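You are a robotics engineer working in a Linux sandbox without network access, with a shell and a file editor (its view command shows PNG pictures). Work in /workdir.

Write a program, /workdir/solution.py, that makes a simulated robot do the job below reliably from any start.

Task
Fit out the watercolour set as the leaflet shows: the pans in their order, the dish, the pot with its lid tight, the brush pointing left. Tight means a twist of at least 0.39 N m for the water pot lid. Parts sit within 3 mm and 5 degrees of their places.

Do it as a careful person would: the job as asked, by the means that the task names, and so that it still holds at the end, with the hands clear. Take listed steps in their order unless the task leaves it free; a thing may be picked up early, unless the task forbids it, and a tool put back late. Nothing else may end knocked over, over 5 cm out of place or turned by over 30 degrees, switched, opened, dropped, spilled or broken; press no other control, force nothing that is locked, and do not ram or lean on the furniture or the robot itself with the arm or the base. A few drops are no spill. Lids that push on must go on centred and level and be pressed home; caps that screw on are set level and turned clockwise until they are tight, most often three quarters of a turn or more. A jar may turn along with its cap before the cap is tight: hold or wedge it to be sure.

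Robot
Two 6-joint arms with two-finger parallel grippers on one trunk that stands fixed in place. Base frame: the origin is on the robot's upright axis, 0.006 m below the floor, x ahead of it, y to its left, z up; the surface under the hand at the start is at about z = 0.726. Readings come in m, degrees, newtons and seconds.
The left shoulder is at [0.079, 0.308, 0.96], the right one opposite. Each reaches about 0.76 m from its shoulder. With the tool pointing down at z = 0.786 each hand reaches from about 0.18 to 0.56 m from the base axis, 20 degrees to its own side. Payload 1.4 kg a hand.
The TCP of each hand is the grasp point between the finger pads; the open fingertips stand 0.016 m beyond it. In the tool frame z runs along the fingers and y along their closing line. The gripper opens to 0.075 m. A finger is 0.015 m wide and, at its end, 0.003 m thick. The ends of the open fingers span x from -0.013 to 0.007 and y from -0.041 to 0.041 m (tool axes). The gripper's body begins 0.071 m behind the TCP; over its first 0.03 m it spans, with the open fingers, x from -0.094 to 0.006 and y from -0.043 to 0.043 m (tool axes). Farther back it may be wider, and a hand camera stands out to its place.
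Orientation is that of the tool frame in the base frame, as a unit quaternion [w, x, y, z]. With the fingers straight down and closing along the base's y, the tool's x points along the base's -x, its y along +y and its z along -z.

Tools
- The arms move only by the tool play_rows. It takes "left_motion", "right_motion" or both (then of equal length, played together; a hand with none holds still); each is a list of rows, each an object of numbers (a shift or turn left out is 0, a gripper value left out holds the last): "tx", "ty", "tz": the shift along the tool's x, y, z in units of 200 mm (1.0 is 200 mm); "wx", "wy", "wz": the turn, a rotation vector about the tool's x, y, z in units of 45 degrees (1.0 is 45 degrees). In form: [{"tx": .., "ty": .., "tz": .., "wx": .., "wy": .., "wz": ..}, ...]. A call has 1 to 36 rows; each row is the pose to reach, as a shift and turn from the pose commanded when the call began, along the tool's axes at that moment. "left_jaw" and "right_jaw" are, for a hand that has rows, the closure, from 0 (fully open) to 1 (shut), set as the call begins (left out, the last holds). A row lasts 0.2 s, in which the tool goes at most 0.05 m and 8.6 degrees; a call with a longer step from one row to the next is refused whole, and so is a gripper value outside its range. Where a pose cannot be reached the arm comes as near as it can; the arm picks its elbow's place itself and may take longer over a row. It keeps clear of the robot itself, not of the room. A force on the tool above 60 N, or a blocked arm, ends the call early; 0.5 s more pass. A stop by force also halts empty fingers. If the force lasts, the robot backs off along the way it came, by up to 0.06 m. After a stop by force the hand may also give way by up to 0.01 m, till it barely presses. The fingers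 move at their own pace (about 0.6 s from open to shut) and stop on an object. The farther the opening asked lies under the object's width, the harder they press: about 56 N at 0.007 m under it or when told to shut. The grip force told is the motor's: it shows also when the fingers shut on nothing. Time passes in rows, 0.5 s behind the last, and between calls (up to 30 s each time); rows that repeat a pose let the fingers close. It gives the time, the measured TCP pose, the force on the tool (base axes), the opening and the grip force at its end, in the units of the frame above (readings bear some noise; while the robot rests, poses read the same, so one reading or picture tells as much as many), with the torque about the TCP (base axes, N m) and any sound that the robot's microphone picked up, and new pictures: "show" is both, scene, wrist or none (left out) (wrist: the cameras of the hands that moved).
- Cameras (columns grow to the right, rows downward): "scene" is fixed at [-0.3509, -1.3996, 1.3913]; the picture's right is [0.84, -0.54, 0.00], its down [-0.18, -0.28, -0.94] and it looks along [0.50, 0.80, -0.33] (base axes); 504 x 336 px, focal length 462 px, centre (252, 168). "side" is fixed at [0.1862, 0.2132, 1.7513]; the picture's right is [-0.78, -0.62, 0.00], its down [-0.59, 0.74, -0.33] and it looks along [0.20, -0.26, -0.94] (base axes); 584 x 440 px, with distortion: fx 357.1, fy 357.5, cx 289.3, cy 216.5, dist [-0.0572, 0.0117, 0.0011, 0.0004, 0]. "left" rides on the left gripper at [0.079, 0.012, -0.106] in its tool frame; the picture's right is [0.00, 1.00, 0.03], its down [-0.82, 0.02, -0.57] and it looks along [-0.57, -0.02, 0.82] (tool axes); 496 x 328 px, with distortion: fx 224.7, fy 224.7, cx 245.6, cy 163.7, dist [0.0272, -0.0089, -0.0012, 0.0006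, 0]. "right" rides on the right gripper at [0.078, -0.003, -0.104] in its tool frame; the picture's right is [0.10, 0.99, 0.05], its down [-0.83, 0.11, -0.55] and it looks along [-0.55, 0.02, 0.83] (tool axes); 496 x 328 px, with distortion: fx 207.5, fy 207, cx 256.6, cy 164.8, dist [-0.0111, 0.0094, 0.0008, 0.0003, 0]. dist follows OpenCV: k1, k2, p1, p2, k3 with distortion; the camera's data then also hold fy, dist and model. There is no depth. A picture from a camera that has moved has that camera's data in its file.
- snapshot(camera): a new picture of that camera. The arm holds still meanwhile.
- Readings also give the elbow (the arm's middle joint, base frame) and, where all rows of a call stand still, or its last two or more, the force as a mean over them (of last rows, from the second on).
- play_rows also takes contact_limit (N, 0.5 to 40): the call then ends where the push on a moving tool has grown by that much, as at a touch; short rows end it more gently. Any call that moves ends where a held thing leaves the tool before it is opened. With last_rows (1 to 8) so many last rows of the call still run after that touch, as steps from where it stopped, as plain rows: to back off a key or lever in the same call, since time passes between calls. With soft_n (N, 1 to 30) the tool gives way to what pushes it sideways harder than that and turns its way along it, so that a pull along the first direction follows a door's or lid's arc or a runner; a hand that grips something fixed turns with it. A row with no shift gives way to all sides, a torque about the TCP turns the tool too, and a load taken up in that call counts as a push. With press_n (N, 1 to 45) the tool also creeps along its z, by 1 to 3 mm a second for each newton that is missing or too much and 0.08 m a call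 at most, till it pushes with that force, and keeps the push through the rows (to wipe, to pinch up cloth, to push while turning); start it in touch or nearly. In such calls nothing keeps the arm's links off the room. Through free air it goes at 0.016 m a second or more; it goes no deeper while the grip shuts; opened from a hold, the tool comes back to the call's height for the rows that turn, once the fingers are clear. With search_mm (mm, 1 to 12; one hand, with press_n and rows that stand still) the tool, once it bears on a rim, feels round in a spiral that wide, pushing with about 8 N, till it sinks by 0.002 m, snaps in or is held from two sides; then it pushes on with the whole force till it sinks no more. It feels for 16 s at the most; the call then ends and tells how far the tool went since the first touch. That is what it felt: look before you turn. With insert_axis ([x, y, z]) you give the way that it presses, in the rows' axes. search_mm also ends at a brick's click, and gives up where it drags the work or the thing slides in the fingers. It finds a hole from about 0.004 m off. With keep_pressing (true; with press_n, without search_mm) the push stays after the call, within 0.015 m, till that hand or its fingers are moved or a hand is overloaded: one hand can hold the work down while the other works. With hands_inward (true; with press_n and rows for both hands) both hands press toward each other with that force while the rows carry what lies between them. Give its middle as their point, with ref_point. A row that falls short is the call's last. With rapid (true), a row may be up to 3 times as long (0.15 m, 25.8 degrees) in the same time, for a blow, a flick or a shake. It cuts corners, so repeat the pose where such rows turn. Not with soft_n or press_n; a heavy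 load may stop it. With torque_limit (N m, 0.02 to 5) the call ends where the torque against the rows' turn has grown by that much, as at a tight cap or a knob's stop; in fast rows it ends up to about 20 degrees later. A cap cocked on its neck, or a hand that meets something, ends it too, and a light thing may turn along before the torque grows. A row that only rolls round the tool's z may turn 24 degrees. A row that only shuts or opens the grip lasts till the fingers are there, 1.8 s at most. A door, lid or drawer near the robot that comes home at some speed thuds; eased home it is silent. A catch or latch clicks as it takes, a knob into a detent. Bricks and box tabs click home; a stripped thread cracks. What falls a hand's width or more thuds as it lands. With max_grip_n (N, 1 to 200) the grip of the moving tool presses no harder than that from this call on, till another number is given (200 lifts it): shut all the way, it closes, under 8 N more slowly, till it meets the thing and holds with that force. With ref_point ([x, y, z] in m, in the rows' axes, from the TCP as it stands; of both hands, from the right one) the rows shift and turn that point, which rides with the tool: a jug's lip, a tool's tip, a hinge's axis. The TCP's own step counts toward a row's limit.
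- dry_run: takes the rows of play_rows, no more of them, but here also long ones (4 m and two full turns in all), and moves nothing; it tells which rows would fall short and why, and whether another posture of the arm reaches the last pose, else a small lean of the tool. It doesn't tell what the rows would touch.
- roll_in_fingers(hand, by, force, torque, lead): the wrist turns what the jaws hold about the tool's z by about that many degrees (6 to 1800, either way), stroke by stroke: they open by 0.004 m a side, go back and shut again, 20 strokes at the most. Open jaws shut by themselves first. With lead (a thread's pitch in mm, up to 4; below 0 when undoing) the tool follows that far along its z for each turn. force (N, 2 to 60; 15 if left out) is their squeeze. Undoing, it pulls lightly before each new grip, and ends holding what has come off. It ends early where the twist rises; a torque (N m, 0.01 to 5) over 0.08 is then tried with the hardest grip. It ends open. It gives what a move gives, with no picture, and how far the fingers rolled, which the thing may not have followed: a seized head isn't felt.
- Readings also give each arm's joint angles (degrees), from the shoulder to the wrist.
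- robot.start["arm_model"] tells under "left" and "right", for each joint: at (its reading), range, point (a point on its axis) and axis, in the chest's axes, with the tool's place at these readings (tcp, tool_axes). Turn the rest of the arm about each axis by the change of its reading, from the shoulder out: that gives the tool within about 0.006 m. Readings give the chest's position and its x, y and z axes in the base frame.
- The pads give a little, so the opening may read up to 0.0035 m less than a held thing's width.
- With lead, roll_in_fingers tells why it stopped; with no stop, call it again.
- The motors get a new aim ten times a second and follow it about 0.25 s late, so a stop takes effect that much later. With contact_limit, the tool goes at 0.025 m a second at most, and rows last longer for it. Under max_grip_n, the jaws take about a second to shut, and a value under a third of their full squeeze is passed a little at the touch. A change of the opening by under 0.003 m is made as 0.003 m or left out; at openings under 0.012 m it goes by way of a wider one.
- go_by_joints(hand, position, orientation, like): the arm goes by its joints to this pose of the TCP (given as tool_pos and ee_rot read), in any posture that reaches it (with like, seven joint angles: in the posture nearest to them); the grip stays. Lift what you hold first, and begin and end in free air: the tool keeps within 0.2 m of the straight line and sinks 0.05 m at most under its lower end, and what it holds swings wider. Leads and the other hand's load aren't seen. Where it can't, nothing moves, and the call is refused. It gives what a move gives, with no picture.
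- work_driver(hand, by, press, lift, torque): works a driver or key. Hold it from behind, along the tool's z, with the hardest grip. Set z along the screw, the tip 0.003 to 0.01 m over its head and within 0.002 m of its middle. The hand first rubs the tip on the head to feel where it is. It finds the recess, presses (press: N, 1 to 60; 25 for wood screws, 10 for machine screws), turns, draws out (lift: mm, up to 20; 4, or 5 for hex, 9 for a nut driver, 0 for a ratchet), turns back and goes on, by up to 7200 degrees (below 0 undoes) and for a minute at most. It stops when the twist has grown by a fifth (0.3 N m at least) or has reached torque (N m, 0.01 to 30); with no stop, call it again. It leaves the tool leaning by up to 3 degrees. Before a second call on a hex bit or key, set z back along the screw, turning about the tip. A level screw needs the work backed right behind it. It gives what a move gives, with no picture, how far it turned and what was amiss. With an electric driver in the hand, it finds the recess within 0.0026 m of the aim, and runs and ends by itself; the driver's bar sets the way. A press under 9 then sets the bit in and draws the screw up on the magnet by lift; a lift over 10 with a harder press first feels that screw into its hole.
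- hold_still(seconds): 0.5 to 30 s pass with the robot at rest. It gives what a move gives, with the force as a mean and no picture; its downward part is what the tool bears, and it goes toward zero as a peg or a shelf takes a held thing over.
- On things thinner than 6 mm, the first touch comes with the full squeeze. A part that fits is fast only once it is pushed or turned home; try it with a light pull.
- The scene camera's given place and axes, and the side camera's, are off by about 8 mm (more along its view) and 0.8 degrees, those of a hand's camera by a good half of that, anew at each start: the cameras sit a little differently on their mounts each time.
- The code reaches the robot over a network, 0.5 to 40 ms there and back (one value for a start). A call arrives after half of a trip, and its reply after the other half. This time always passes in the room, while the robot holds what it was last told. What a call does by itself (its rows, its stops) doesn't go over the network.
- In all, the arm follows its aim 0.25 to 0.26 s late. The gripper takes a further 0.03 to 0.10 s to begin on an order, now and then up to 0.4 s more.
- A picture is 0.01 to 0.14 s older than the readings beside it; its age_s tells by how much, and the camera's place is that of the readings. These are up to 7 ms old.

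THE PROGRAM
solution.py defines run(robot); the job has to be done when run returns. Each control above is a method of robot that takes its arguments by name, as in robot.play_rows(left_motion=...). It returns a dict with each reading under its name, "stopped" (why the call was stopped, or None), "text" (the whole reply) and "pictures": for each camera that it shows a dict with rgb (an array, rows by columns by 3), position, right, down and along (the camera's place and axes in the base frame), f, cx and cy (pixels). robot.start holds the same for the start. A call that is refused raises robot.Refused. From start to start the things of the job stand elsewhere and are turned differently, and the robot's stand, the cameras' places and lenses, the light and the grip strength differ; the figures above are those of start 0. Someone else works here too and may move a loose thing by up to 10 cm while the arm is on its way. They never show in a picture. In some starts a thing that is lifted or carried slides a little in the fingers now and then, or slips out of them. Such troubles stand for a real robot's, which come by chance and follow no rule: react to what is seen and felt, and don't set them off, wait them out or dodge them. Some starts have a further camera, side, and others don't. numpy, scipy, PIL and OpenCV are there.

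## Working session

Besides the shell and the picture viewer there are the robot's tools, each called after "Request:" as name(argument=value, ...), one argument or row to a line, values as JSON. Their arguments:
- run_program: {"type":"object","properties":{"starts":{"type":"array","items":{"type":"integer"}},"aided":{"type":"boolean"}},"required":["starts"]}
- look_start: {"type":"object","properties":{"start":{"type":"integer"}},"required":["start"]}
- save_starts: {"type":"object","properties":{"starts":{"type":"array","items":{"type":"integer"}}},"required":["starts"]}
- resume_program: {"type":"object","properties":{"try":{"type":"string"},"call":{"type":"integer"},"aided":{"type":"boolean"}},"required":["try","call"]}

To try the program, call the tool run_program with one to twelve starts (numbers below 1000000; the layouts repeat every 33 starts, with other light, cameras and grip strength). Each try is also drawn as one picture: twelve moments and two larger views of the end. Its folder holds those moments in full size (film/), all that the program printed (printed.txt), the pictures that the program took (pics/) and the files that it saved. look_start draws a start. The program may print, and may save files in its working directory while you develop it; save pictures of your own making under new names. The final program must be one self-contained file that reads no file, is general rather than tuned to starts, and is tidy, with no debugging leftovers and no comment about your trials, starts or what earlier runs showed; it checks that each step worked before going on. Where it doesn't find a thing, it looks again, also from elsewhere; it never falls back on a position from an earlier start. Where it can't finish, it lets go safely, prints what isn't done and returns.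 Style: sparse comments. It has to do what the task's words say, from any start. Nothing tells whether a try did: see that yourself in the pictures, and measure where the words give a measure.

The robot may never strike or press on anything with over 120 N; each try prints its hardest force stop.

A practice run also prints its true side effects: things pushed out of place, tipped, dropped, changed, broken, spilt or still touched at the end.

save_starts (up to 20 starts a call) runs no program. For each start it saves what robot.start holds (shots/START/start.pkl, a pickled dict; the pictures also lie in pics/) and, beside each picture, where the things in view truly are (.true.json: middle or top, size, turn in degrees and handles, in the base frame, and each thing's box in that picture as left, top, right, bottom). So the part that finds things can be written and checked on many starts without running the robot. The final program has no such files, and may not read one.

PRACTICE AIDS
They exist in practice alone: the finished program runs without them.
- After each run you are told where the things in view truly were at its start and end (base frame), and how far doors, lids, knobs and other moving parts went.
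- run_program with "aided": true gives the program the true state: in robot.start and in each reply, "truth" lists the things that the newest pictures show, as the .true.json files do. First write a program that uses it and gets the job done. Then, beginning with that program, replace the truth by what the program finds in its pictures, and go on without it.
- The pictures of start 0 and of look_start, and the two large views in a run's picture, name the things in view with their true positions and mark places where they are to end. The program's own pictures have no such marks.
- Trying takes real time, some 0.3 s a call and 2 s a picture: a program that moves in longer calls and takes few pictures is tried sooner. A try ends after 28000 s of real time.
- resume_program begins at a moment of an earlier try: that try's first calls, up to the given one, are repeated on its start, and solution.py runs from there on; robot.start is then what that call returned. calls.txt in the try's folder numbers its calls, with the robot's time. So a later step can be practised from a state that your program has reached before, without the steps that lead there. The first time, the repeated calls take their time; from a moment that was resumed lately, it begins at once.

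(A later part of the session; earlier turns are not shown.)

```bash
cd /workdir/dev; cat src/60_hand.py src/65_parts.py
```

```text
# ---------------------------------------------------------------- hands

OPEN = 0.075
ROW_UNITS = np.repeat([0.2, 45 * DEG], 3)
# How far an arm's errors may go: trunk turn, joint zeros, sag, tool turn, base shift, stretch of the workspace.
ERROR_SPREAD = np.r_[np.r_[[1.8] * 3, 1.8, 1.2, 1.2, 3, 1.6, 1.6, 0.3, 0.5, 2, 1.5, [0.2] * 3] * DEG,
                     [4 * MM] * 3, [0.4 * MM] * 9]
# Friction makes each joint trail its command by its drag. After a run-up it is known to which side.
DRAG = np.array([0.03, 0.22, 0.13, 0.53, 0.43, 0.53]) * DEG
RUN_UP = np.array([-0.1, 1.05, 0.3, -1.35, -1.3, -1.45]) * DEG


class Trouble(Exception):
    """A step didn't work out."""


class Hand:
    """One arm. Poses are true poses: the readings corrected by the errors learnt from the pictures."""

    def __init__(self, robot, name):
        self.robot, self.name, self.reply = robot, name, robot.start
        chest = pose(np.array(robot.start["chest axes"], float).T, robot.start["chest position"])
        self.chain = Chain(robot.start["arm_model"][name], chest)
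        self.side = np.sign(self.chain.base[1])
        self.errors, self.lead = np.zeros(len(ERROR_SPREAD)), np.zeros(6)
        self.command, self.aim, self.sense = self.reading, self.reading, np.zeros(6)
        self.mount = self.told_mount = inv(self.reading) @ View(robot.start["pictures"][name]).T
        self.carried, self.white = {}, 230.0
        self.home = self.polar(30, 0.25, 0.97, 0)

    @property
    def reading(self):
        return pose(from_quaternion(self.reply[self.name + "_ee_rot"]), self.reply[self.name + "_tool_pos"])

    @property
    def gap(self):
        return self.reply[self.name + "_finger_gap"]

    @property
    def T(self):
        return self.true(self.reading)

    def error_basis(self, read):
        q = self.chain.solve(read)[0]
        _, joints, axes = self.chain.walk(q)
        about = lambda axes, points: np.hstack([np.cross(axes, read[:3, 3] - points), axes]).T
        J = about(axes, joints)
        lever = np.sum(np.cross(EZ, apply(read, [-0.02, 0, -0.1]) - joints) * axes, 1) / 0.1
        place = (read[:3, 3] - [0.4, 0.15 * self.side, 0.8]) / 0.1
        return np.hstack([about(np.eye(3), self.chain.base * EZ), J, (J * lever)[:, 1:5],
                          about(read[:3, :3].T, read[:3, 3]), np.eye(6, 3), np.kron(np.eye(6, 3), place)])

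    def true(self, read):
        return nudge(read, self.error_basis(read) @ self.errors)

    def read(self, T):
        read = T
        for _ in range(3):
            read = nudge(T, -self.error_basis(read) @ self.errors)
        return read

    def room(self, T):
        rough = self.chain.solve(T)[1]
        return rough if rough < -0.5 else self.chain.solve(self.read(T))[1]

    def bearing(self, p):
        return np.arctan2(p[1] - self.chain.base[1], p[0] - self.chain.base[0])

    def facing(self, p, pitch=0.0, roll=0.0):
        """The tool at p, pointing down, leaning outward by pitch and rolled about its own axis."""
        return pose(rot(EZ * self.bearing(p)) @ rot(-EY * pitch) @ rot(EZ * roll) @ DOWN, p)

    def polar(self, bearing, radius, z, pitch):
        """A pose by its bearing (degrees, outward of straight ahead) and distance from the arm's base."""
        x, y, _ = self.chain.base + radius * rot(EZ * bearing * DEG * self.side)[:, 0]
        return self.facing((x, y, z), pitch * DEG)

    def aimed(self, target, distance, roll=0, pitch=0):
        """A pose from which the camera sees the target clear of the fingers, or None."""
        back = shift(-self.mount[:3, 3] - distance * unit([-0.3, 0, 0.95]))
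        tries = (self.facing(target, (pitch + more) * DEG, roll * DEG) @ back for more in range(0, 50, 5))
        return next((T for T in tries if self.room(T) > 5 * DEG and T[2, 3] > target[2] + 0.06), None)

    def raised(self, T, by):
        """T lifted, and drawn in as far as the reach demands."""
        inward = -rot(EZ * self.bearing(T[:3, 3]))[:, 0]
        read = self.read(shift(EZ * by) @ T)
        reached = (back for back in np.arange(0, 0.3, 2 * MM) if self.chain.solve(shift(inward * back) @ read)[1] > DEG)
        return shift(EZ * by + inward * next(reached, 0)) @ T

    def play(self, reads, opening=None, **options):
        """Command these readings, one a row."""
        if opening is not None:
            options[self.name + "_jaw"] = float(np.clip(1 - opening / OPEN, 0, 1))
        for first in range(0, len(reads), 36):
            steps = [np.round(gap_between(np.eye(4), inv(self.command) @ read) / ROW_UNITS, 3)
                     for read in reads[first:first + 36]]
            rows = [dict(zip(("tx", "ty", "tz", "wx", "wy", "wz"), step.tolist())) for step in steps]
            self.reply = self.robot.play_rows(**{self.name + "_motion": rows}, **options)
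            self.command = self.command @ nudge(np.eye(4), steps[-1] * ROW_UNITS)
            astray = norm(gap_between(self.command, self.reading)[:3]) > 0.02
            why = self.reply["stopped"] or astray and "it fell short"
            if why or "out of reach" in self.reply["text"]:
                self.settle()
            if why:
                raise Trouble("%s hand: %s" % (self.name, why))

    def settle(self):
        """After a move that was cut short, make the commanded pose a known one again."""
        self.command, like = self.reading, np.zeros(7)
        like[self.chain.used] = self.chain.solve(self.command)[0] / DEG
        with contextlib.suppress(self.robot.Refused):
            self.reply = self.robot.go_by_joints(hand=self.name, position=self.command[:3, 3].tolist(),
                                                 orientation=to_quaternion(self.command).tolist(), like=like.tolist())

    def between(self, A, B, pace, rate=7.5 * DEG):
        d = gap_between(A, B)
        n = int(max(1, np.ceil(norm(d[:3]) / pace), np.ceil(norm(d[3:]) / rate)))
        return [nudge(A, d * (i + 1) / n) for i in range(n)]

    def arc(self, start, goal):
        """Rows from one reading to another by way of the joints, with the height changing evenly."""
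        q0, q1 = self.chain.solve(start)[0], self.chain.solve(goal)[0]
        path = []
        for t in np.linspace(0, 1, 81)[1:-1]:
            A = self.chain.walk(q0 + (q1 - q0) * t)[0]
            level = shift(0, 0, start[2, 3] + (goal[2, 3] - start[2, 3]) * t - A[2, 3]) @ A
            path.append(level if self.chain.solve(level)[1] > 0 else A)
        path.append(goal)
        rows = [start]
        for here, ahead in zip(path, path[1:] + [None]):
            d = None if ahead is None else gap_between(rows[-1], ahead)
            if d is None or norm(d[:3]) > 0.03 or norm(d[3:]) > 7.5 * DEG:
                rows += self.between(rows[-1], here, 0.035)
        return rows

    def step(self, d, pace=0.006, **options):
        """Shift the command by d."""
        goal = self.chain.nearest(self.read(self.raised(shift(d) @ self.true(self.command), 0)))
        self.play(self.between(self.command, goal, pace) + [goal], **options)

    def command_for(self, T, more=0):
        return self.chain.nearest(self.read(nudge(T, self.lead)), DRAG * self.sense + more)

    def move(self, T, **options):
        """Go exactly to a pose nearby, in free air."""
        self.aim, self.sense = T, np.sign(RUN_UP)
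        above, goal = self.command_for(T, -RUN_UP), self.command_for(T)
        rows = self.between(self.command, above, 7 * MM, 3 * DEG) + [above] + self.between(above, goal, 2 * MM) + [goal]
        self.play(rows, **options)
        most = spread(2.5, 0.8)
        note('miss', gap_between(self.T, T) / U, 'lead', self.lead / U, 'trail', (self.chain.solve(self.command)[0] - self.chain.solve(self.reading)[0]) / DEG)
        self.lead = np.clip(self.lead + 0.35 * np.clip(gap_between(self.T, T), -most, most), -most, most)

    def creep(self, T, **options):
        """Go straight on from an exact move, slowly enough for a touch."""
        turning = self.chain.solve(self.read(T))[0] - self.chain.solve(self.read(self.aim))[0]
        self.sense = np.where(np.abs(turning) > 0.1 * DEG, np.sign(turning), self.sense)
        path, self.aim = self.between(self.aim, T, 0.9 * MM, 1.2 * DEG), T
        self.play([self.command_for(A) for A in path + [T]], **options)

    def set_jaw(self, opening, rows=3, **options):
        self.play([self.command] * rows, opening, **options)

    def look(self):
        """A picture taken at rest."""
        for _ in range(3):
            view = View(self.robot.snapshot(camera=self.name)["pictures"][self.name])
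            if norm(gap_between(view.T, self.reading @ self.told_mount)[:3]) < 0.4 * MM:
                break
            self.play([self.command] * 2)
        view.hand, view.reading, view.gap = self, self.reading, self.gap
        view.eye, view.grazing, view.found = None, [], {}
        return self.locate(view)

    @functools.lru_cache(64)
    def body(self, gap):
        """Points on fingers, gripper, wrist and camera, in the tool's frame."""
        points = []
        for z in (16, 13, 9, 4, -2, -9, -17, -26, -35, -44, -53, -64):
            thick = np.interp(-z, -FINGER_OUTER[:, 2], FINGER_OUTER[:, 1])
            back = np.interp(-z, -FINGER_INNER[1:, 2], FINGER_INNER[1:, 0])
            across = [side * (gap / 2 / MM + t) for side in (-1, 1) for t in (0, thick)]
            points += itertools.product(np.linspace(back, 6.5, 4), across, [z])
        points += itertools.product(np.linspace(-94, 8, 5), np.linspace(-48, 48, 5), (-66, -100))
        points += itertools.product((-80, -8), (-38, 38), (-140, -195))
        camera = apply(self.told_mount, np.array(list(itertools.product((-20, -7, 7, 20), (-9, 9), (-18, 0)))) * MM)
        return np.vstack([np.array(points) * MM, camera])

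    def locate(self, view):
        view.tool = self.true(view.reading)
        view.T = view.tool @ self.mount
        view.free[:] = 1
        blank_gripper(view, view.tool, view.gap + 6 * MM * bool(self.carried))
        return view

    def learn_mount(self, views):
        """Find how the camera sits from the fingers' outline, which stays sharp in the mean of the views."""
        view = View(dict(self.robot.start["pictures"][self.name], rgb=np.mean([v.rgb for v in views], 0)))
        view.T = self.mount
        model = finger_shape(np.mean([v.gap for v in views]))
        moves = np.array(list(itertools.product(np.arange(-12, 13) * MM, repeat=3)))
        T = shift(moves[sweep(view, model, np.eye(4), moves).argmax()])
        fit = fit_pose(view, lambda eye: model, T, np.r_[[4 * MM] * 3, [0.3 * DEG] * 3])
        if fit.support > 0.7:
            self.mount = inv(fit.T) @ self.mount
        self.white = np.median([v.white for v in views])


def learn_errors(hands, views, holder, board, k):
    """Fit both arms' errors, the poses of holder and board and the set's scale to what the views saw of them."""
    views = [view for view in views if view.eye is not None or view.grazing]
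    bases = [view.hand.error_basis(view.reading) * ERROR_SPREAD for view in views]
    units = np.r_[[MM] * 3, [DEG] * 3]
    level = 0.1 * DEG if slope(holder) < 1.3 * DEG and any(view.grazing for view in views) else 2 * DEG

    def unpack(x):
        return (nudge(holder, x[:6] * units), nudge(board, np.r_[x[6:9], 0, 0, x[9]] * units), MM * (1 + x[10] / 100),
                dict(zip(hands, x[11:].reshape(len(hands), -1))))

    def misfit(x):
        H, B, scale, errors = unpack(x)
        one_trunk = (errors[hands[0]] - errors[hands[1]])[:3] * 6
        out = [x[11:], one_trunk, [x[10] / 3], x[6:10] / 50, H[:2, 2] / level]
        for view, basis in zip(views, bases):
            tool = nudge(view.reading, basis @ errors[view.hand])
            if view.eye is not None:
                d = gap_between(tool, H @ pose(view.eye, view.eye[:3, 3] * scale) @ inv(view.hand.mount))
                d /= units * np.repeat([0.9, 0.2], 3) * max(1, norm(view.eye[:3, 3]) / 250) ** 2
                out.append(d / (1 + d @ d / 25) ** 0.4)
            if view.grazing:
                rays, points, tangents = map(np.array, zip(*view.grazing))
                C = inv(B) @ tool @ view.hand.mount
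                sight = points * scale - C[:3, 3]
                d = np.sum(unit(np.cross(rays @ C[:3, :3].T, tangents)) * unit(sight), 1) / 0.005
                out.append(d / (1 + d * d / 6) ** 0.4)
        return np.concatenate(out)

    x = np.concatenate([np.zeros(10), [(k / MM - 1) * 100]] + [hand.errors / ERROR_SPREAD for hand in hands])
    holder, board, k, errors = unpack(least_squares(misfit, x, max_nfev=15, ftol=1e-3).x)
    for hand in hands:
        hand.errors = errors[hand] * ERROR_SPREAD
    return holder, board, k
# ---------------------------------------------------------------- parts

TIP = np.array([0.5, 0, 10.15]) * MM  # the middle of the fingertip, which reaches TIP_R beyond it
TIP_R = 5.85 * MM


def grip_pose(depth, pitch, yaw=0.0, along=0.0):
    """The tool in a part's frame, its tips reaching this deep and leaning about the closing line."""
    corner = TIP_R * (np.cos(pitch) + abs(np.sin(pitch)) + 1) / 2
    return shift(along, 0, corner - depth) @ turn(EZ * yaw) @ turn(-EY * pitch) @ pose(DOWN) @ shift(-TIP)


class Grip:
    def __init__(self, T, width, cost, spare=7 * MM, neat=True):
        self.T, self.width, self.cost, self.opening, self.neat = T, width, cost, width + 2 * spare, neat


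class Part:
    """A round part. Its frame lies in the middle of its top; sizes are in mm at scale 1.

    rim is where its foot meets the mouth of its seat, in the holder's frame; from there it sinks by depth.
    path leads the low edge of its tilted foot in: height over the rim, push past its place, share of the tilt."""
    period, tries, tip, squeeze, push, leeway = 0.0, 6, 11.0, 40, 1.5, 6
    path = ((4, -2.4, 1), (-2.4, -2.4, 1), (-3.8, 4, 1), (-3.8, 4, 0))
    give, play = 6, np.array([12, 12, 0.03])  # how freely a fit may shift it along its axes, and turn it about them

    def __init__(self, name):
        self.name, self.T, self.home, self.taken_from, self.failures = name, None, None, None, 0

    def shape(self, eye, k):
        return self.outline(eye, k)

    def guesses(self, view, T, k):
        return [T]

    def turns(self):
        """The turns that leave the part looking the same."""
        return [turn(EZ * a * DEG) for a in range(0, 360, 15)]

    def entries(self, sight):
        """Ways to slide it into its seat, each with the tilt that goes with it. The camera is least sure along its sight."""
        return [(way, np.cross(EZ, way) * self.tip * DEG) for way in np.outer((1, -1), unit(sight * [1, 1, 0]))]

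    def low_edge(self, way, k):
        return shift((np.sign(self.tip) * way * (*self.half, 0) - self.height * EZ) * k)

    def clamped(self, T):
        """Its pose in the tool's frame, once the jaws have centred and squared it."""
        return pose(swing(T[:3, 2], T[:3, 2] * [1, 0, 1]) @ T[:3, :3], T[:3, 3] * [1, 0, 1])

    def grips(self, k):
        return [Grip(grip_pose(self.bite * MM, pitch * DEG), 2 * self.half[1] * k, ((pitch - 8) / 30) ** 2)
                for pitch in (-10, 0, 10, 20, 28, 35, 42, 48)]

    def box(self, T, k):
        return T @ shift(0, 0, -self.height / 2 * k), np.r_[self.half, self.height / 2] * k, not self.period

    def points(self, k):
        T, half, is_round = self.box(np.eye(4), k)
        rim = ring((0, 0, 0), half[0], ANY, 12) if is_round else rectangle((0, 0, 0), *half[:2], ANY, 7 * MM, 0, -3 * MM)
        return apply(T, np.vstack([rim[:, :3] + side * half[2] * EZ for side in (-1, 1)]))

    def sunk(self, k):
        """How deep in its seat the part is let go, with the fingertips clear of the holder."""
        return min(self.depth * k, self.height * k - (self.bite + 2) * MM)

    def seat(self, k, above=None):
        """The part's pose in the holder's frame: seated, or with its foot this high above the rim."""
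        return shift(np.add(self.rim, (0, 0, self.height)) * k + EZ * (-self.depth * k if above is None else above))


class Pan(Part):
    half, height, depth, bite = (PAN_X, PAN_Y), PAN_Z, 6.0, 6.3
    period, tries, play = np.pi, 24, np.array([12, 12, 8])
    path = ((4, -2.2, 1), (-2.7, -2.2, 1), (-3.8, 3.6, 1), (-3.8, 3.6, 0))
    check = staticmethod(looks_like_pan)

    def __init__(self, paint):
        super().__init__(paint + " pan")
        ink = np.array(PAINTS[paint]) - 0.8
        self.paint, self.ink, self.rim = paint, 1.2 * ink / np.abs(ink).sum(), None

    def outline(self, eye, k):
        return paint_shape(eye, k, self.ink)

    def shape(self, eye, k):
        return pan_shape(eye, k, self.ink)

    def turns(self):
        return [np.eye(4), turn(EZ * np.pi)]

    def entries(self, sight):
        return [(np.array([x, y, 0]), np.array([-7 * y, 11 * x, 0]) * DEG) for x, y in itertools.product((-1, 1), repeat=2)]

    def clamped(self, T):
        across = T[:3, np.abs(T[1, :2]).argmax()]
        return pose(swing(across, across * EY) @ T[:3, :3], T[:3, 3] * [1, 0, 1])

    def grips(self, k):
        """By the ends or by the sides; a far pan also nearer to one edge, or askew so that the jaws square it."""
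        grips = []
        for yaw, half, near, cost in ((0, PAN_Y, 5, 0), (90, PAN_X, 12, 0.5)):
            ways = [(pitch, 0, 0) for pitch in (-20, -10, 0, 10, 20, 28, 35, 42)]
            ways += itertools.product((30, 34, 38, 41, 44, 47, 50), [near], (0, -18, 18))
            for pitch, along, askew in ways:
                T = turn(EZ * yaw * DEG) @ grip_pose(self.bite * MM, pitch * DEG, askew * DEG, -along * MM)
                grips.append(Grip(T, 2 * half * k, ((pitch - 8) / 30) ** 2 + cost + 0.6 * bool(along) + 2 * bool(askew),
                                  (5 + 6 * bool(askew)) * MM, not along))
        return grips


class Dish(Part):
    half, height, depth, bite, rim = (DISH_R, DISH_R), DISH_Z, 5.5, 9.0, (*DISH_SEAT, 0)
    outline, shape, check = staticmethod(dish_shape), staticmethod(shaded_dish_shape), staticmethod(looks_like_dish)


class Pot(Part):
    half, height, depth, bite, rim = (POT_R, POT_R), POT_Z, 13.4, 25.0, (*POT_SEAT, 0)
    outline, check, squeeze = staticmethod(pot_shape), staticmethod(looks_like_pot), 200
    path = ((4, -2.6, 1), (-3, -2.6, 1), (-7, -2.2, 1), (-9, 3, 1), (-9.5, 3, 0))


class Lid(Part):
    half, height, depth, bite, rim = (LID_R, LID_R), LID_Z, 5.8, 9.0, (*POT_SEAT, POT_Z - Pot.depth)
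    outline, check, tip, squeeze, push = staticmethod(lid_shape), staticmethod(looks_like_lid), -10, 200, 0.5
    path = ((4, -2.6, 1), (-2.2, -2.6, 1), (-3.2, 3, 1), (-3.2, 3, 0))

    def shape(self, eye, k):
        return glossy_lid_shape(eye, k)

    def sunk(self, k):
        return self.depth * k


class Jar(Part):
    """The pot with its lid screwed on."""
    half, height, depth, bite, rim, squeeze = Lid.half, JAR_Z, Pot.depth, Lid.bite, Pot.rim, Lid.squeeze
    outline, shape, check, path = staticmethod(jar_shape), staticmethod(jar_shape), staticmethod(looks_like_lid), Pot.path


class Brush(Part):
    """Its frame lies in its middle."""
    half, height, depth, bite, rim = (96.4, BRUSH_R), BRUSH_R, 6.0, 7.0, (np.mean(CRADLE_XS), CRADLE_Y, CRADLE_Z)
    period, leeway, path = 2 * np.pi, 1.3, ((4, 0, 0), (-3, 0, 0))
    give, play = np.array([6, 6, 1]), np.array([0.03, 6, 8])
    outline, check = staticmethod(brush_shape), staticmethod(looks_like_brush)

    def sunk(self, k):
        return self.depth * k

    def guesses(self, view, T, k):
        """Either way round, about the middle of the red stretch."""
        xs = np.arange(-100, 160, 2.0)
        red = np.tanh(redness(view.sample(view.project(apply(T, np.outer(xs, EX) * k)))))
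        middle = xs[np.convolve(red, np.ones(65), "same").argmax()]
        return [T @ shift(middle * k, 0, 0) @ turn(EZ * a) @ shift(-31 * k, 0, 0) for a in (0, np.pi)]

    def turns(self):
        return [turn(EX * a * DEG) for a in range(-48, 49, 8)]

    def entries(self, sight):
        return [(np.zeros(3), np.zeros(3))]

    def clamped(self, T):
        x = unit(T[:3, 0] * [1, 0, 1])
        y = -np.sign(x[0]) * EY
        return pose(np.column_stack([x, y, np.cross(x, y)]), T[:3, 3] * [1, 0, 1])

    def grips(self, k):
        """The camera looks down on the ferrule or on the end of the handle. Off its rests it allows only a short bite."""
        ways = itertools.product(((0, 0), (np.pi, 28 * k)), (-15, 0, 10, 20, 30, 38), (0, 3))
        return [Grip(shift(x, 0, 0) @ grip_pose((self.bite - less) * MM, pitch * DEG, yaw), 2 * BRUSH_R * k,
                     ((pitch - 8) / 30) ** 2 + 0.4 * less + 0.2 * bool(x)) for (yaw, x), pitch, less in ways]

    def box(self, T, k):
        return T, np.r_[self.half, BRUSH_R] * k, False


def distances(points, box):
    """How far the points lie from a box or an upright cylinder; below 0 inside it."""
    T, half, is_round = box
    P = np.abs(apply(inv(T), points))
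    if is_round:
        P[..., 0], P[..., 1] = norm(P[..., :2]), 0
    P -= half
    return norm(np.maximum(P, 0)) + np.minimum(P.max(-1), 0)


def clearance(points, boxes, margin=0.0):
    return min((np.min(distances(points, box) - margin) for box in boxes), default=np.inf)
```

```bash
cd /workdir/dev; cat src/70_bench.py src/80_plan.py
```

```text
# ---------------------------------------------------------------- what lies where

# Outlooks: bearing, distance from the arm's base, height, pitch.
HIGH = ((20, 0.34, 0.96, 0), (-15, 0.32, 0.98, 0), (-45, 0.36, 0.96, 0), (-50, 0.24, 0.98, 0), (-25, 0.17, 0.93, -12),
        (15, 0.17, 0.93, -12))
LOW = ((-22, 0.21, 0.87, -8), (-22, 0.32, 0.87, 0), (-22, 0.43, 0.88, 0), (-12, 0.47, 0.9, 10), (14, 0.47, 0.9, 10),
       (20, 0.41, 0.9, 0), (20, 0.32, 0.88, 0), (20, 0.21, 0.87, -8))
WIDE = ((-38, 0.33, 0.87, 0), (-36, 0.46, 0.88, 10), (-22, 0.55, 0.88, 22), (0, 0.55, 0.88, 22), (16, 0.55, 0.88, 22),
        (32, 0.44, 0.88, 5), (40, 0.3, 0.87, 0), (0, 0.4, 0.86, 0), (0, 0.28, 0.86, -5))


class Bench:
    def __init__(self, robot):
        self.hands = [Hand(robot, name) for name in ("left", "right")]
        self.pans = [Pan(paint) for paint in PAINTS]
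        self.dish, self.pot, self.lid, self.brush = Dish("dish"), Pot("pot"), Lid("lid"), Brush("brush")
        self.jar, self.tight, self.on_rests = Jar("closed pot"), False, True
        self.parts = self.pans + [self.dish, self.pot, self.lid, self.brush]
        self.holder, self.board, self.k = None, None, MM

    @property
    def table(self):
        return self.board[2, 3] - BOARD_Z * self.k

    @property
    def sheet(self):
        """The plane in which the leaflet leans, behind the board."""
        return self.board @ shift(BOARD_X * self.k + 0.025, 0, 0) @ pose(rot(EY * 20 * DEG) @ np.array([-EY, EZ, -EX]).T)

    def inside(self, slab, half, p):
        """How far inside the outline of the board or the holder a point lies."""
        return np.min(np.array(half) * self.k - np.abs(apply(inv(slab), p)[..., :2]), -1)

    def on_board(self, p):
        return self.inside(self.board, (BOARD_X, BOARD_Y), p)

    def on_holder(self, p):
        return self.inside(self.holder, (HOLDER_X, HOLDER_Y), p)

    def ground(self, p):
        if self.on_holder(p) > 0:
            return self.holder[2, 3]
        return self.board[2, 3] if self.on_board(p) > 0 else self.table

    def level(self, part, p):
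        """The height of the part's frame when it lies at p. The brush starts out on two rests."""
        raised = part is self.brush and self.on_rests and (part.T is None or norm(p[:2] - part.T[:2, 3]) < 0.025)
        return self.ground(p) + (REST_Z if raised else part.height) * self.k

    def boxes(self, *without):
        """All that a hand must keep clear of."""
        k = self.k
        slab = lambda T, *half: (T @ shift(0, 0, -half[2] * k), np.array(half) * k, False)
        fixed = [slab(shift(0, 0, self.table), 2000, 2000, 100), slab(self.board, BOARD_X, BOARD_Y, 20),
                 slab(self.holder, HOLDER_X, HOLDER_Y, 20), slab(self.sheet @ shift(0.07, 0.1, 0.01), 260, 190, 50),
                 slab(self.board @ shift(0.07, -BOARD_Y * k - 0.14, 0.08), 100, 80, 50),
                 (shift(0, 0, self.hands[0].chain.base[2] - 0.16), np.array([0.168, 0.47, 0.1]), False)]
        fixed += [(shift(hand.chain.base), np.array([0.078, 0.078, 0.13]), True) for hand in self.hands]
        fixed += [slab(self.holder @ shift(np.array([x, CRADLE_Y, CRADLE_Z]) * k), 5, 10, 7) for x in CRADLE_XS]
        return fixed + [part.box(part.T, k) for part in self.parts if part.T is not None and part not in without]

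    def travel(self, hand, goal, opening=None):
        """Up, across and down, no higher than what lies between demands."""
        start, ends = hand.command, (hand.true(hand.command), goal)
        if self.board is None:
            heights, boxes = [max(T[2, 3] for T in ends)], []
        else:
            heights, boxes = min(T[2, 3] for T in ends) + np.arange(0, 0.2, 0.015), self.boxes(*hand.carried)
        points = np.vstack([hand.body(opening or hand.gap)] + [apply(T, part.points(self.k)) for part, T in hand.carried.items()])
        best = -np.inf, None
        for z in heights:
            arc = hand.arc(*[hand.read(hand.raised(T, max(z - T[2, 3], 0))) for T in ends])
            free = clearance(np.array([apply(hand.true(read), points) for read in arc]), boxes)
            if free > best[0] + 2 * MM:
                best = free, arc
            if free > 0.015:
                break
        arc, end = best[1], hand.read(goal)
        rows = hand.between(start, arc[0], 0.015) + arc + arc[-1:] + hand.between(arc[-1], end, 0.015) + [end] * 2
        hand.play(rows, opening)

    def park(self, hand):
        if norm(gap_between(hand.T, hand.home)[:3]) > 0.04:
            self.travel(hand, hand.home)

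    def other(self, hand):
        return self.hands[hand is self.hands[0]]

    def holding(self, part):
        return next((hand for hand in self.hands if part in hand.carried), None)

    def tour(self, hand, poses):
        self.park(self.other(hand))
        for T in poses:
            if T is not None:
                with contextlib.suppress(Trouble):
                    self.travel(hand, hand.raised(T, 0), None if hand.carried else OPEN)
                yield hand.look()

    def holder_edges(self, eye):
        """The edges of the holder and of the pans in it, without those that seated parts hide."""
        seated = [part for part in self.parts if part.home is not None]
        models = [holder_shape(eye, self.k)]
        for pan in (part for part in seated if part in self.pans):
            at = pan.seat(self.k)[:3, 3]
            models.append(scaled(pan.outline(eye - at, self.k)[::3], 1, at))
            models[-1][:, 12] = 30 + seated.index(pan)
        model = np.vstack(models)
        sight = model[:, None, :3] + unit(eye - model[:, None, :3]) * np.arange(0, 0.08, 4 * MM)[:, None]
        shown = np.ones(len(model), bool)
        for i, part in enumerate(seated):
            shown &= (distances(sight, part.box(part.home, self.k)).min(1) > 1.8 * MM) | (model[:, 12] == 30 + i)
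        return model[shown]

    def fit_holder(self, view, search=8 * MM):
        return fit_pose(view, self.holder_edges, self.holder, spread(8, 2), search, reaches=(4, 3, 2, 1.5))

    def spot_holder(self, view):
        """The whole holder, near where it was or anywhere in the view; None if it isn't plainly there."""
        seats = [seat for seat, part in ((8, self.dish), (9, self.pot)) if part.home is None]
        if self.holder is None:
            return find_holder(view, 0.75, self.k, self.holder_edges, seats)
        fit = self.fit_holder(view, 12 * MM)
        return fit if whole_holder(fit, seats) else find_holder(view, self.holder[2, 3], self.k, self.holder_edges, seats)

    def calibrate(self):
        """Find holder and board, and learn from many views of them where the hands truly are."""
        def keep(view, fit):
            if fit is not None:
                eye = inv(fit.T) @ view.T
                view.eye, self.holder = pose(eye, eye[:3, 3] / self.k), fit.T

        def learn(board):
            self.holder, board, self.k = learn_errors(self.hands, views, self.holder, board, self.k)
            for view in views:
                view.hand.locate(view)
            return board

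        views = []
        for aside in (0, -14, 14):
            for hand in self.hands:
                seen = list(self.tour(hand, [hand.polar(bearing + aside, *rest) for bearing, *rest in HIGH]))
                hand.learn_mount(seen)
                for view in map(hand.locate, seen):
                    keep(view, self.spot_holder(view))
                views += seen
            if self.holder is not None:
                break
        else:
            raise Trouble("the holder wasn't found")
        learn(np.eye(4))
        for hand in self.hands[::-1]:
            aims = ((0.33, 0, 0), (0.27, -55, 0), (0.22, -30, 10), (0.2, 0, 0), (0.22, 40, 15), (0.26, 70, 0))
            for view in self.tour(hand, (hand.aimed(self.holder[:3, 3], *aim) for aim in aims)):
                keep(view, self.spot_holder(view))
                views.append(view)
                learn(np.eye(4))
            for view in self.tour(hand, [hand.polar(*outlook) for outlook in LOW]):
                fit = self.fit_holder(view)
                keep(view, fit if whole_holder(fit) else None)
                views.append(view)
        learn(np.eye(4))
        board = find_board(views, self.holder[2, 3] - HOLDER_Z * self.k, self.k)
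        if board is None:
            raise Trouble("the work board wasn't found")
        for _ in range(2):
            for view in views:
                view.grazing = board_rays(view, board, self.k)
            board = learn(board)
        self.board = board
        return views

    def read_leaflet(self, views):
        """Give each pan the pocket in which the leaflet shows its colour."""
        hand = self.hands[1]
        closer = (hand.aimed(apply(self.sheet, (x, 0.06, 0)), 0.27, 0, 30) for x in (0.2, 0.1, 0.28, 0, -0.1))
        readings = [paint_costs(tints) for view in views if (tints := read_panel(view, self.sheet)) is not None]
        for view in self.tour(hand, closer) if len(readings) < 2 else ():
            if (tints := read_panel(view, self.sheet)) is not None:
                readings.append(paint_costs(tints))
        if not readings:
            print("The leaflet couldn't be read: the pans go in the order of the colour wheel.")
        pockets = linear_sum_assignment(sum(readings))[1] if readings else range(8)
        note('leaflet', len(readings), pockets)
        for pan, pocket in zip(self.pans, pockets):
            pan.rim = pocket_middle(pocket)

    def groups(self, views, samples, anywhere):
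        """Sightings of parts like these, gathered by place: (weight, pose, tint), the best supported first."""
        seen = []
        levels = [self.table + 6 * MM] + [self.holder[2, 3] - 3 * MM] * anywhere
        for view, part in itertools.product(views, samples):
            if part not in view.found:
                view.found[part] = [fit for z in levels for fit in sightings(view, part, z, self.k)]
            for fit in view.found[part]:
                p = view.on_plane(view.project(fit.T[:3, 3]), self.level(part, fit.T[:3, 3]))
                behind = clearance(np.linspace(p, view.T[:3, 3], 20), self.boxes()[3:4]) < -0.01
                if (anywhere or self.on_holder(p) < 0) and not behind and abs(fit.T[2, 3] - p[2]) < 0.02:
                    weight = fit.support ** 4 * min(1.5, (0.3 / norm(p - view.T[:3, 3])) ** 2)
                    seen.append((weight, pose(rot(EZ * heading(fit.T)), p), tint_of(view, fit.T, self.k), view.hand))
        main = max(self.hands, key=lambda hand: sum(s[0] for s in seen if s[3] is hand))
        groups = []
        for s in sorted(seen, key=lambda s: -s[0]):
            group = next((g for g in groups if norm(g[0][1][:2, 3] - s[1][:2, 3]) < 0.024), None)
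            groups.append([s]) if group is None else group.append(s)
        out = []
        for group in groups:
            weights = np.array([s[0] for s in group])
            T = pose(group[0][1], np.average([s[1][:3, 3] for s in group], 0, weights ** 3))
            # Glare only ever adds white, so the deeper tints are the truer ones.
            tints = sorted([s[2] for s in group if s[3] is main] or [s[2] for s in group], key=min)
            out.append((weights.sum(), T, tints[len(tints) // 4]))
        return sorted(out, key=lambda g: -g[0])

    def assign(self, views, wanted):
        """Set the poses of the wanted parts, and of their kin, from the views. Returns those that weren't found."""
        sure = []
        for kin in [self.pans] + [[part] for part in self.parts[8:]]:
            if not set(kin) & set(wanted):
                continue
            painted = kin is self.pans
            anywhere = any(part.T is not None for part in kin if part in wanted)
            groups = self.groups(views, kin[:1] + kin[3:5], anywhere)[:20]
            cost = np.full((len(kin), len(groups) + len(kin)), 1.0)
            for (i, part), (j, (weight, T, tint)) in itertools.product(enumerate(kin), enumerate(groups)):
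                stayed = part.T is not None and norm(part.T[:2, 3] - T[:2, 3]) < 0.016
                cost[i, j] = (0.6 / (1 + weight) + painted * paint_costs([tint])[i, 0]
                              + (part not in wanted) * (0.08 - 0.3 * stayed) + (part.home is not None and not stayed))
            for i, j in zip(*linear_sum_assignment(cost)):
                if j < len(groups) and groups[j][0] > 0.9 and kin[i].home is None:
                    kin[i].T = groups[j][1]
                    sure.append(kin[i])
                note('assign', kin[i].name, cost[i, j], j < len(groups) and (groups[j][0], groups[j][1][:3, 3] * 1000, groups[j][2]))
        return [part for part in wanted if part not in sure]

    def nearest_hand(self, p):
        return min(self.hands, key=lambda hand: norm(p[:2] - hand.chain.base[:2]) - bool(hand.carried))

    def search(self, wanted, views=()):
        """Look for these parts: in the views at hand, around where they last were, then all over the table."""
        rounds = []
        for p in (np.r_[part.T[:2, 3], self.board[2, 3] + 0.02] for part in wanted if part.T is not None):
            hand = self.nearest_hand(p)
            rounds.append((hand, [hand.aimed(p, 0.24, roll) for roll in (-30, 0, 30)]))
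            rounds.append((hand, [hand.aimed(q, 0.2) for q in ring(p, 0.1, ANY, 6)[:, :3] if q[0] > 0.22]))
        hands = self.hands[::-1] if wanted[0] not in self.pans else self.hands
        rounds += [(hand, [hand.polar(*outlook) for outlook in tour]) for tour in (WIDE, LOW) for hand in hands]
        views = list(views)
        wanted = self.assign(views, wanted)
        for hand, poses in rounds:
            if wanted:
                views += self.tour(hand, poses)
                wanted = self.assign(views, wanted)
        if wanted:
            raise Trouble("not found: " + ", ".join(part.name for part in wanted))
# ---------------------------------------------------------------- choosing grips

HAND_OVER = 1.5  # what it costs to put a part down on the way and take it anew


class Planner(Bench):
    def effort(self, hand, tool, opening, boxes, care):
        """How awkward it is to work with the tool in this pose; infinite if it can't be done."""
        room = hand.room(tool)
        if room < -0.5 * DEG:
            return np.inf
        body = hand.body(opening)
        boxes = [box for box in boxes if norm(box[0][:3, 3] - tool[:3, 3]) < norm(box[1]) + 0.24]
        free = clearance(apply(tool, body), boxes, 0.05 * norm((body - TIP) * [1, 0, 1]))
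        if free < -5 * MM:
            return np.inf
        sight = np.arccos(unit(tool[:3, :3] @ (hand.mount[:3, 3] - TIP))[2])
        return (max(1 - room / (14 * DEG), 0) ** 2 + 0.4 * max(1 - free / (1.5 * MM), 0) ** 2
                + (care * max(sight - 50 * DEG, 0) / (20 * DEG)) ** 2 + 6 * (room < 2 * DEG or free < -1.5 * MM))

    def easiest(self, hand, part, grip, T, care=0.5):
        """The least effort, and the tool pose for it, with which the hand holds the part at T."""
        boxes = self.boxes(part, *hand.carried)
        opening = grip.opening if care < 1 else grip.width + 4 * MM
        tools = [T @ S @ grip.T for S in part.turns()]
        return min(((self.effort(hand, tool, opening, boxes, care), tool) for tool in tools), key=lambda e: e[0])

    def target(self, part):
        """Where the part is let go over its seat."""
        return self.holder @ part.seat(self.k, -part.sunk(self.k))

    def free_spots(self, part):
        """Poses in which the part stands level and clear of all else, each with its cost."""
        boxes = self.boxes(part)[2:]
        radius = norm(part.half) * self.k if part.period else part.half[0] * self.k
        for x, y in itertools.product(np.arange(-0.275, 0.1, 0.03), np.arange(-0.27, 0.34, 0.03)):
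            p = apply(self.board, (x, y, 0))
            p[2] = self.ground(p) + part.height * self.k
            free = clearance(p - EZ * (part.height - 10) * self.k, boxes) - radius
            if abs(self.on_board(p)) > radius + 0.012 and free > 0.018:
                yield shift(p), 0.3 * max(1 - free / 0.05, 0)

    def stopover(self, part, holds):
        """The cheapest spot to stand the part on that suits all these pairs of hand and grip."""
        def handy(spot):
            return spot[1] + sum(20 * (norm(spot[0][:2, 3] - hand.chain.base[:2]) - 0.36
                                       - 0.2 * np.sin(slope(grip.T))) ** 2 for hand, grip in holds)

        best = np.inf, None
        for n, (spot, cost) in enumerate(sorted(self.free_spots(part), key=handy)):
            if n >= 8 and best[1] is not None:
                break
            for yaw in np.arange(0, part.period or 0.1, 22.5 * DEG):
                total, T = cost, spot @ turn(EZ * yaw)
                for hand, grip in holds:
                    total += self.easiest(hand, part, grip, T)[0] if total < best[0] else 0
                best = min(best, (total, T), key=lambda b: b[0])
        return best

    def ways_home(self, part):
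        """All pairs of hand and grip, and what it costs to seat the part with each."""
        holds = [(hand, grip) for hand in self.hands for grip in part.grips(self.k)]
        return holds, np.array([self.easiest(hand, part, grip, self.target(part), 1)[0] + grip.cost / 2
                                if grip.neat else np.inf for hand, grip in holds])

    def plan(self, part):
        """Hand, grip and tool pose for taking the part, and a spot to stand it on if it can't go straight home."""
        holds, put = self.ways_home(part)
        takes = [self.easiest(hand, part, grip, part.T) for hand, grip in holds]
        take = np.array([cost for cost, _ in takes]) + [grip.cost / 2 for _, grip in holds]
        i = np.argmin(take + put)
        best = take[i] + put[i], i, None
        for i, j in itertools.product(np.argsort(take)[:3], np.argsort(put)[:3]):
            if take[i] + put[j] + HAND_OVER < best[0] - (0.6 if best[2] is not None else 0):
                cost, spot = self.stopover(part, [holds[i], holds[j]])
                best = min(best, (take[i] + put[j] + HAND_OVER + cost / 2, i, spot), key=lambda b: b[0])
        cost, i, spot = best
        if cost == np.inf:
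            raise Trouble("no way to bring the %s to its place" % part.name)
        note('plan', part.name, cost, take[i], put[i], put.min(), holds[i][0].name, 'pitch', 180 - slope(holds[i][1].T) / DEG, 'width', holds[i][1].width * 1000, spot is not None and spot[:3, 3] * 1000)
        return *holds[i], takes[i][1], spot
```

```bash
cd /workdir/dev; cat src/85_handle.py; cat n.sh; tail -5 ../runs/022_start10/calls.txt | cut -c1-300; ls ../runs/022_start10
```

```text
# ---------------------------------------------------------------- taking and putting

def within(d, across, height, degrees):
    return norm(d[:2]) < across * MM and abs(d[2]) < height * MM and norm(d[3:]) < degrees * DEG


def across_sight(view, A, B):
    """How far two poses lie apart across the line of sight, where a picture is exact, and along it."""
    sight, d = unit(A[:3, 3] - view.T[:3, 3]), B[:3, 3] - A[:3, 3]
    return norm(np.cross(d, sight)), d @ sight


def way_out(tool):
    """Upward, within the plane between the jaws."""
    return unit(EZ - tool[2, 1] * tool[:3, 1])


class Handler(Planner):
    def set_holder(self, T):
        self.holder = T
        for part in self.parts:
            if part.home is not None:
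                part.T = T @ part.home

    def follow_holder(self, view, search=8 * MM):
        free = view.free.copy()
        for part in self.parts:
            if part.T is not None and part.home is None and self.on_holder(part.T[:3, 3]) > -0.02:
                blank(view, apply(part.T, part.points(self.k)))
        fit = closest(self.fit_holder(view, reach) for reach in (0, search))
        view.free = free
        note('holder', fit.support, fit.count, gap_between(self.holder, fit.T) / U)
        if fit.support < 0.55 or fit.count < 30:
            raise Trouble("the holder isn't where it was")
        self.set_holder(fit.T)

    def tilted(self, view, part, shape, fit):
        """The best fit with the tilt set free."""
        fits = [fit_pose(view, shape, fit.T, spread(part.give, part.play), reaches=(5, 4, 3, 2, 1.5))]
        if fit.support < 0.78:
            tilts = np.vstack([ring((0, 0, 0), a * DEG, ANY, n)[:, :3] for a, n in ((15, 6), (30, 10))]) * (part.play > 1)
            fits += [fit_pose(view, shape, part.T @ turn(tilt), spread(part.give, part.play / 2), 0.01) for tilt in tilts]
        return closest(fits)

    def follow(self, view, part, search, steady=False):
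        """Bring the part's pose up to date. It keeps its tilt, a steady one its place too, unless plainly changed."""
        def shape(eye):
            model = part.shape(eye, self.k)
            P = apply(part.T, model[:, :3])
            return model[(self.on_holder(P) < 0) | (apply(inv(self.holder), P)[:, 2] > 2.5 * MM)]

        turns = np.array([0, -3, 3, -6, 6]) * DEG if part.period and search > 5 * MM else (0,)
        fit = fit_pose(view, shape, part.T, spread(part.give, part.play * EZ + 0.03), search, turns)
        loose = fit if part is self.brush and not self.holding(part) else self.tilted(view, part, shape, fit)
        note(part.name, fit.support, fit.count, gap_between(part.T, fit.T) / U, 'loose', loose.closeness - fit.closeness, slope(inv(fit.T) @ loose.T) / DEG)
        if slope(inv(fit.T) @ loose.T) > 3 * DEG and loose.closeness > fit.closeness + 0.16:
            fit = loose
        if fit.support < 0.55 or fit.count < 20:
            raise Trouble("the %s isn't where it was" % part.name)
        across, along = across_sight(view, part.T, fit.T)
        if not steady or fit is loose:
            part.T = fit.T
        elif across > 0.7 * MM:
            part.T = shift(unit(part.T[:3, 3] - view.T[:3, 3]) * (np.clip(along, -across, across) - along)) @ fit.T

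    def watch(self, hand, part, search=5 * MM, steady=False):
        view = hand.look()
        if part in hand.carried:
            part.T = view.tool @ hand.carried[part]
        self.follow(view, part, search, steady)
        if part in hand.carried:
            hand.carried[part] = inv(view.tool) @ part.T
        return view

    def take(self, part):
        """Pick the part up. Returns the spot to stand it on if it can't go straight home."""
        for _ in range(3):
            hand, grip, tool, spot = self.plan(part)
            planned, hold = part.T, inv(part.T) @ tool
            self.park(self.other(hand))
            self.travel(hand, hand.raised(tool, 0.05 + part.bite * MM), OPEN)
            self.watch(hand, part, 18 * MM)
            if within(gap_between(planned, part.T), 8, 8, 5):
                break
        self.close_on(hand, part, hold, grip)
        hand.step(EZ * 0.026, 4 * MM)
        self.watch(hand, part, 8 * MM)
        return spot

    def close_on(self, hand, part, hold, grip, from_above=True):
        def goal(above):
            return hand.raised(shift(way_out(part.T @ hold) * above * MM) @ part.T @ hold, 0)

        for above, height in [(part.bite + 10, 4)] * from_above + [(0, 1.3)]:
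            # With the jaws one over the other, a run-up would bring the lower one against the part.
            go = hand.move if above or abs(goal(0)[2, 1]) < 0.35 else hand.creep
            for _ in range(5):
                go(goal(above), opening=grip.opening)
                self.watch(hand, part)
                d = gap_between(hand.T, goal(above))
                note('reach', above, d / U)
                if within(d, 2.5, height, 2):
                    break
            if not within(d, 6, 4, 6):
                raise Trouble("the %s is out of reach" % part.name)
        self.on_rests &= part is not self.brush
        hand.set_jaw(0, 5, max_grip_n=part.squeeze)
        note('gap', hand.gap * 1000, grip.width * 1000)
        if abs(hand.gap - grip.width + 1.5 * MM) > 3.5 * MM:
            raise Trouble("the fingers missed the %s" % part.name)
        hand.carried[part], part.home, part.taken_from = part.clamped(inv(hand.T) @ part.T), None, part.T

    def let_go(self, hand, part):
        part.T = hand.T @ hand.carried[part]
        hand.carried.clear()
        hand.set_jaw(hand.gap + 7 * MM, 4)
        hand.step(way_out(hand.T) * (part.bite + 10) * MM, 4 * MM)
        hand.step(EZ * 0.02, 0.01, opening=OPEN)

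    def as_held(self, hand, part):
        return Grip(inv(hand.carried[part]), hand.gap, 0, 3 * MM)

    def stand(self, hand, part, spot=None):
        """Stand the part on the spot, or on another if the hand can't reach that one as it holds the part."""
        held = self.as_held(hand, part)
        if spot is None or self.easiest(hand, part, held, spot)[0] > 5:
            holds, costs = self.ways_home(part)
            found = (self.stopover(part, [(hand, held)] + after)[1] for after in ([holds[costs.argmin()]], []))
            spot = next((T for T in found if T is not None), None)
            if spot is None:
                raise Trouble("there is no room to put the %s down" % part.name)
        tool = self.easiest(hand, part, held, spot)[1]
        spot = tool @ hand.carried[part]
        self.travel(hand, hand.raised(tool, 0.012))
        with contextlib.suppress(Trouble):
            self.watch(hand, part, 8 * MM)
        tool = spot @ inv(hand.carried[part])
        hand.move(shift(0, 0, 6 * MM) @ tool)
        hand.creep(shift(0, 0, -MM) @ tool)
        self.let_go(hand, part)
        part.T = levelled(part.T)

    def insert(self, hand, part):
        """Dip one edge of the part into its seat, slide that edge to the wall, and stand the part upright there."""
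        k, sunk = self.k, part.sunk(self.k)
        cost, tool = self.easiest(hand, part, self.as_held(hand, part), self.target(part), 1)
        if cost == np.inf:
            raise Trouble("the %s can't be seated as it is held" % part.name)
        S = inv(self.target(part)) @ tool @ hand.carried[part]

        def goal(entry, above, push=0.0, share=0.0):
            way, tilt = entry
            edge = part.low_edge(way, k)
            return (self.holder @ part.seat(k, above) @ edge @ pose(rot(tilt * share), way * push * MM) @ inv(edge) @ S
                    @ inv(hand.carried[part]))

        def place(way=np.zeros(3)):
            """Where the foot, or its edge on that side, is as seen from the mouth of the seat."""
            edge = part.low_edge(way, k)
            return (inv(self.holder @ part.seat(k, 0) @ edge) @ hand.T @ hand.carried[part] @ inv(S) @ edge)[:3, 3]

        def look():
            self.follow_holder(self.watch(hand, part, steady=True))
            foot = shift(0, 0, -part.height * k); note('AT', gap_between(part.seat(k, 0) @ foot, inv(self.holder) @ part.T @ inv(S) @ foot) / U, 'F', hand.reply[hand.name + '_contact_force'])

        def attempt(entry, wide):
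            hover, *path = [(above * MM, push * wide, share) for above, push, share in part.path]
            for _ in range(5):
                hand.move(goal(entry, *hover))
                look()
                if within(gap_between(hand.T, goal(entry, *hover)), 1.3, 1.2, 1.2):
                    break
            note('TRY', part.name, entry[0], 'off', gap_between(goal(entry, *hover), hand.T)[:3] @ self.holder[:3, :3] / MM)
            for stage in path:
                hand.creep(goal(entry, *stage))
                note('stage', gap_between(goal(entry, stage[0], 0, stage[2]), hand.T)[:3] @ self.holder[:3, :3] / MM, place(entry[0])[2] * 1000)
                if place(entry[0])[2] > stage[0] + 3.2 * MM:
                    return False
            for _ in range(5):
                before = place()[2]
                hand.creep(goal(entry, max(before - 4 * MM, -sunk - 0.7 * MM), part.push))
                note('sink', before * 1000, place()[2] * 1000)
                if not MM - sunk < place()[2] < before - MM:
                    break
            with contextlib.suppress(Trouble):
                look()
                return place()[2] < 2.2 * MM - 0.85 * sunk and abs(place()[0]) < part.leeway * MM

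        boxes, entries = self.boxes(part), part.entries((inv(self.target(part)) @ tool @ hand.mount)[:3, 3])
        efforts = [self.effort(hand, goal(entry, 0, 0, 1), hand.gap, boxes, 1) for entry in entries]
        entries = [entries[i] for i in np.argsort(efforts) if efforts[i] <= min(efforts) + 4]
        note('entry', entries[0][0], cost, np.array(efforts))
        self.travel(hand, hand.raised(goal(entries[0], 0, 0, 1), 0.024))
        for wide, entry in zip((1, 1.1, 1.3, 1.5), itertools.cycle(entries)):
            self.follow_holder(self.watch(hand, part, 8 * MM), 16 * MM)
            at_rest = self.holder
            done = attempt(entry, wide)
            self.set_holder(at_rest)
            note('DONE', done)
            if done:
                return
            hand.step(EZ * 0.026, 3 * MM)
        raise Trouble("the %s doesn't go in" % part.name)

    def check_seat(self, view, part):
        """Note where the part lies at its seat, and whether that is home."""
        part.T, part.home = self.holder @ part.seat(self.k), None
        self.follow_holder(view)
        part.T = seat = self.holder @ part.seat(self.k)
        self.follow(view, part, 8 * MM)
        across, along = across_sight(view, seat, part.T)
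        turned = min(norm(rotvec(inv(seat @ S) @ part.T) * (part.play > 1)) for S in part.turns())
        note('HOME', part.name, across * 1000, along * 1000, turned / DEG, gap_between(part.seat(self.k), inv(self.holder) @ part.T)[:3] * 1000)
        if across < 1.7 * MM and abs(along) < 0.028 * norm(seat[:3, 3] - view.T[:3, 3]) and turned < 4 * DEG:
            part.home = inv(self.holder) @ part.T

    def put(self, hand, part):
        self.insert(hand, part)
        self.let_go(hand, part)
        self.check_seat(hand.look(), part)
# n.sh RUN from to [grep -v pattern]
awk -v a=$2 -v b=$3 '{n=substr($1,2)+0} n>=a&&n<=b' /workdir/runs/$1/notes.txt | grep -v "${4:-miss}" | cut -c1-${5:-120}
203 216.7 s play_rows
204 216.7 s snapshot
205 217.6 s play_rows
206 220.2 s play_rows
207 220.3 s snapshot
calls.txt
film
film.png
pics
printed.txt
solution.py
```

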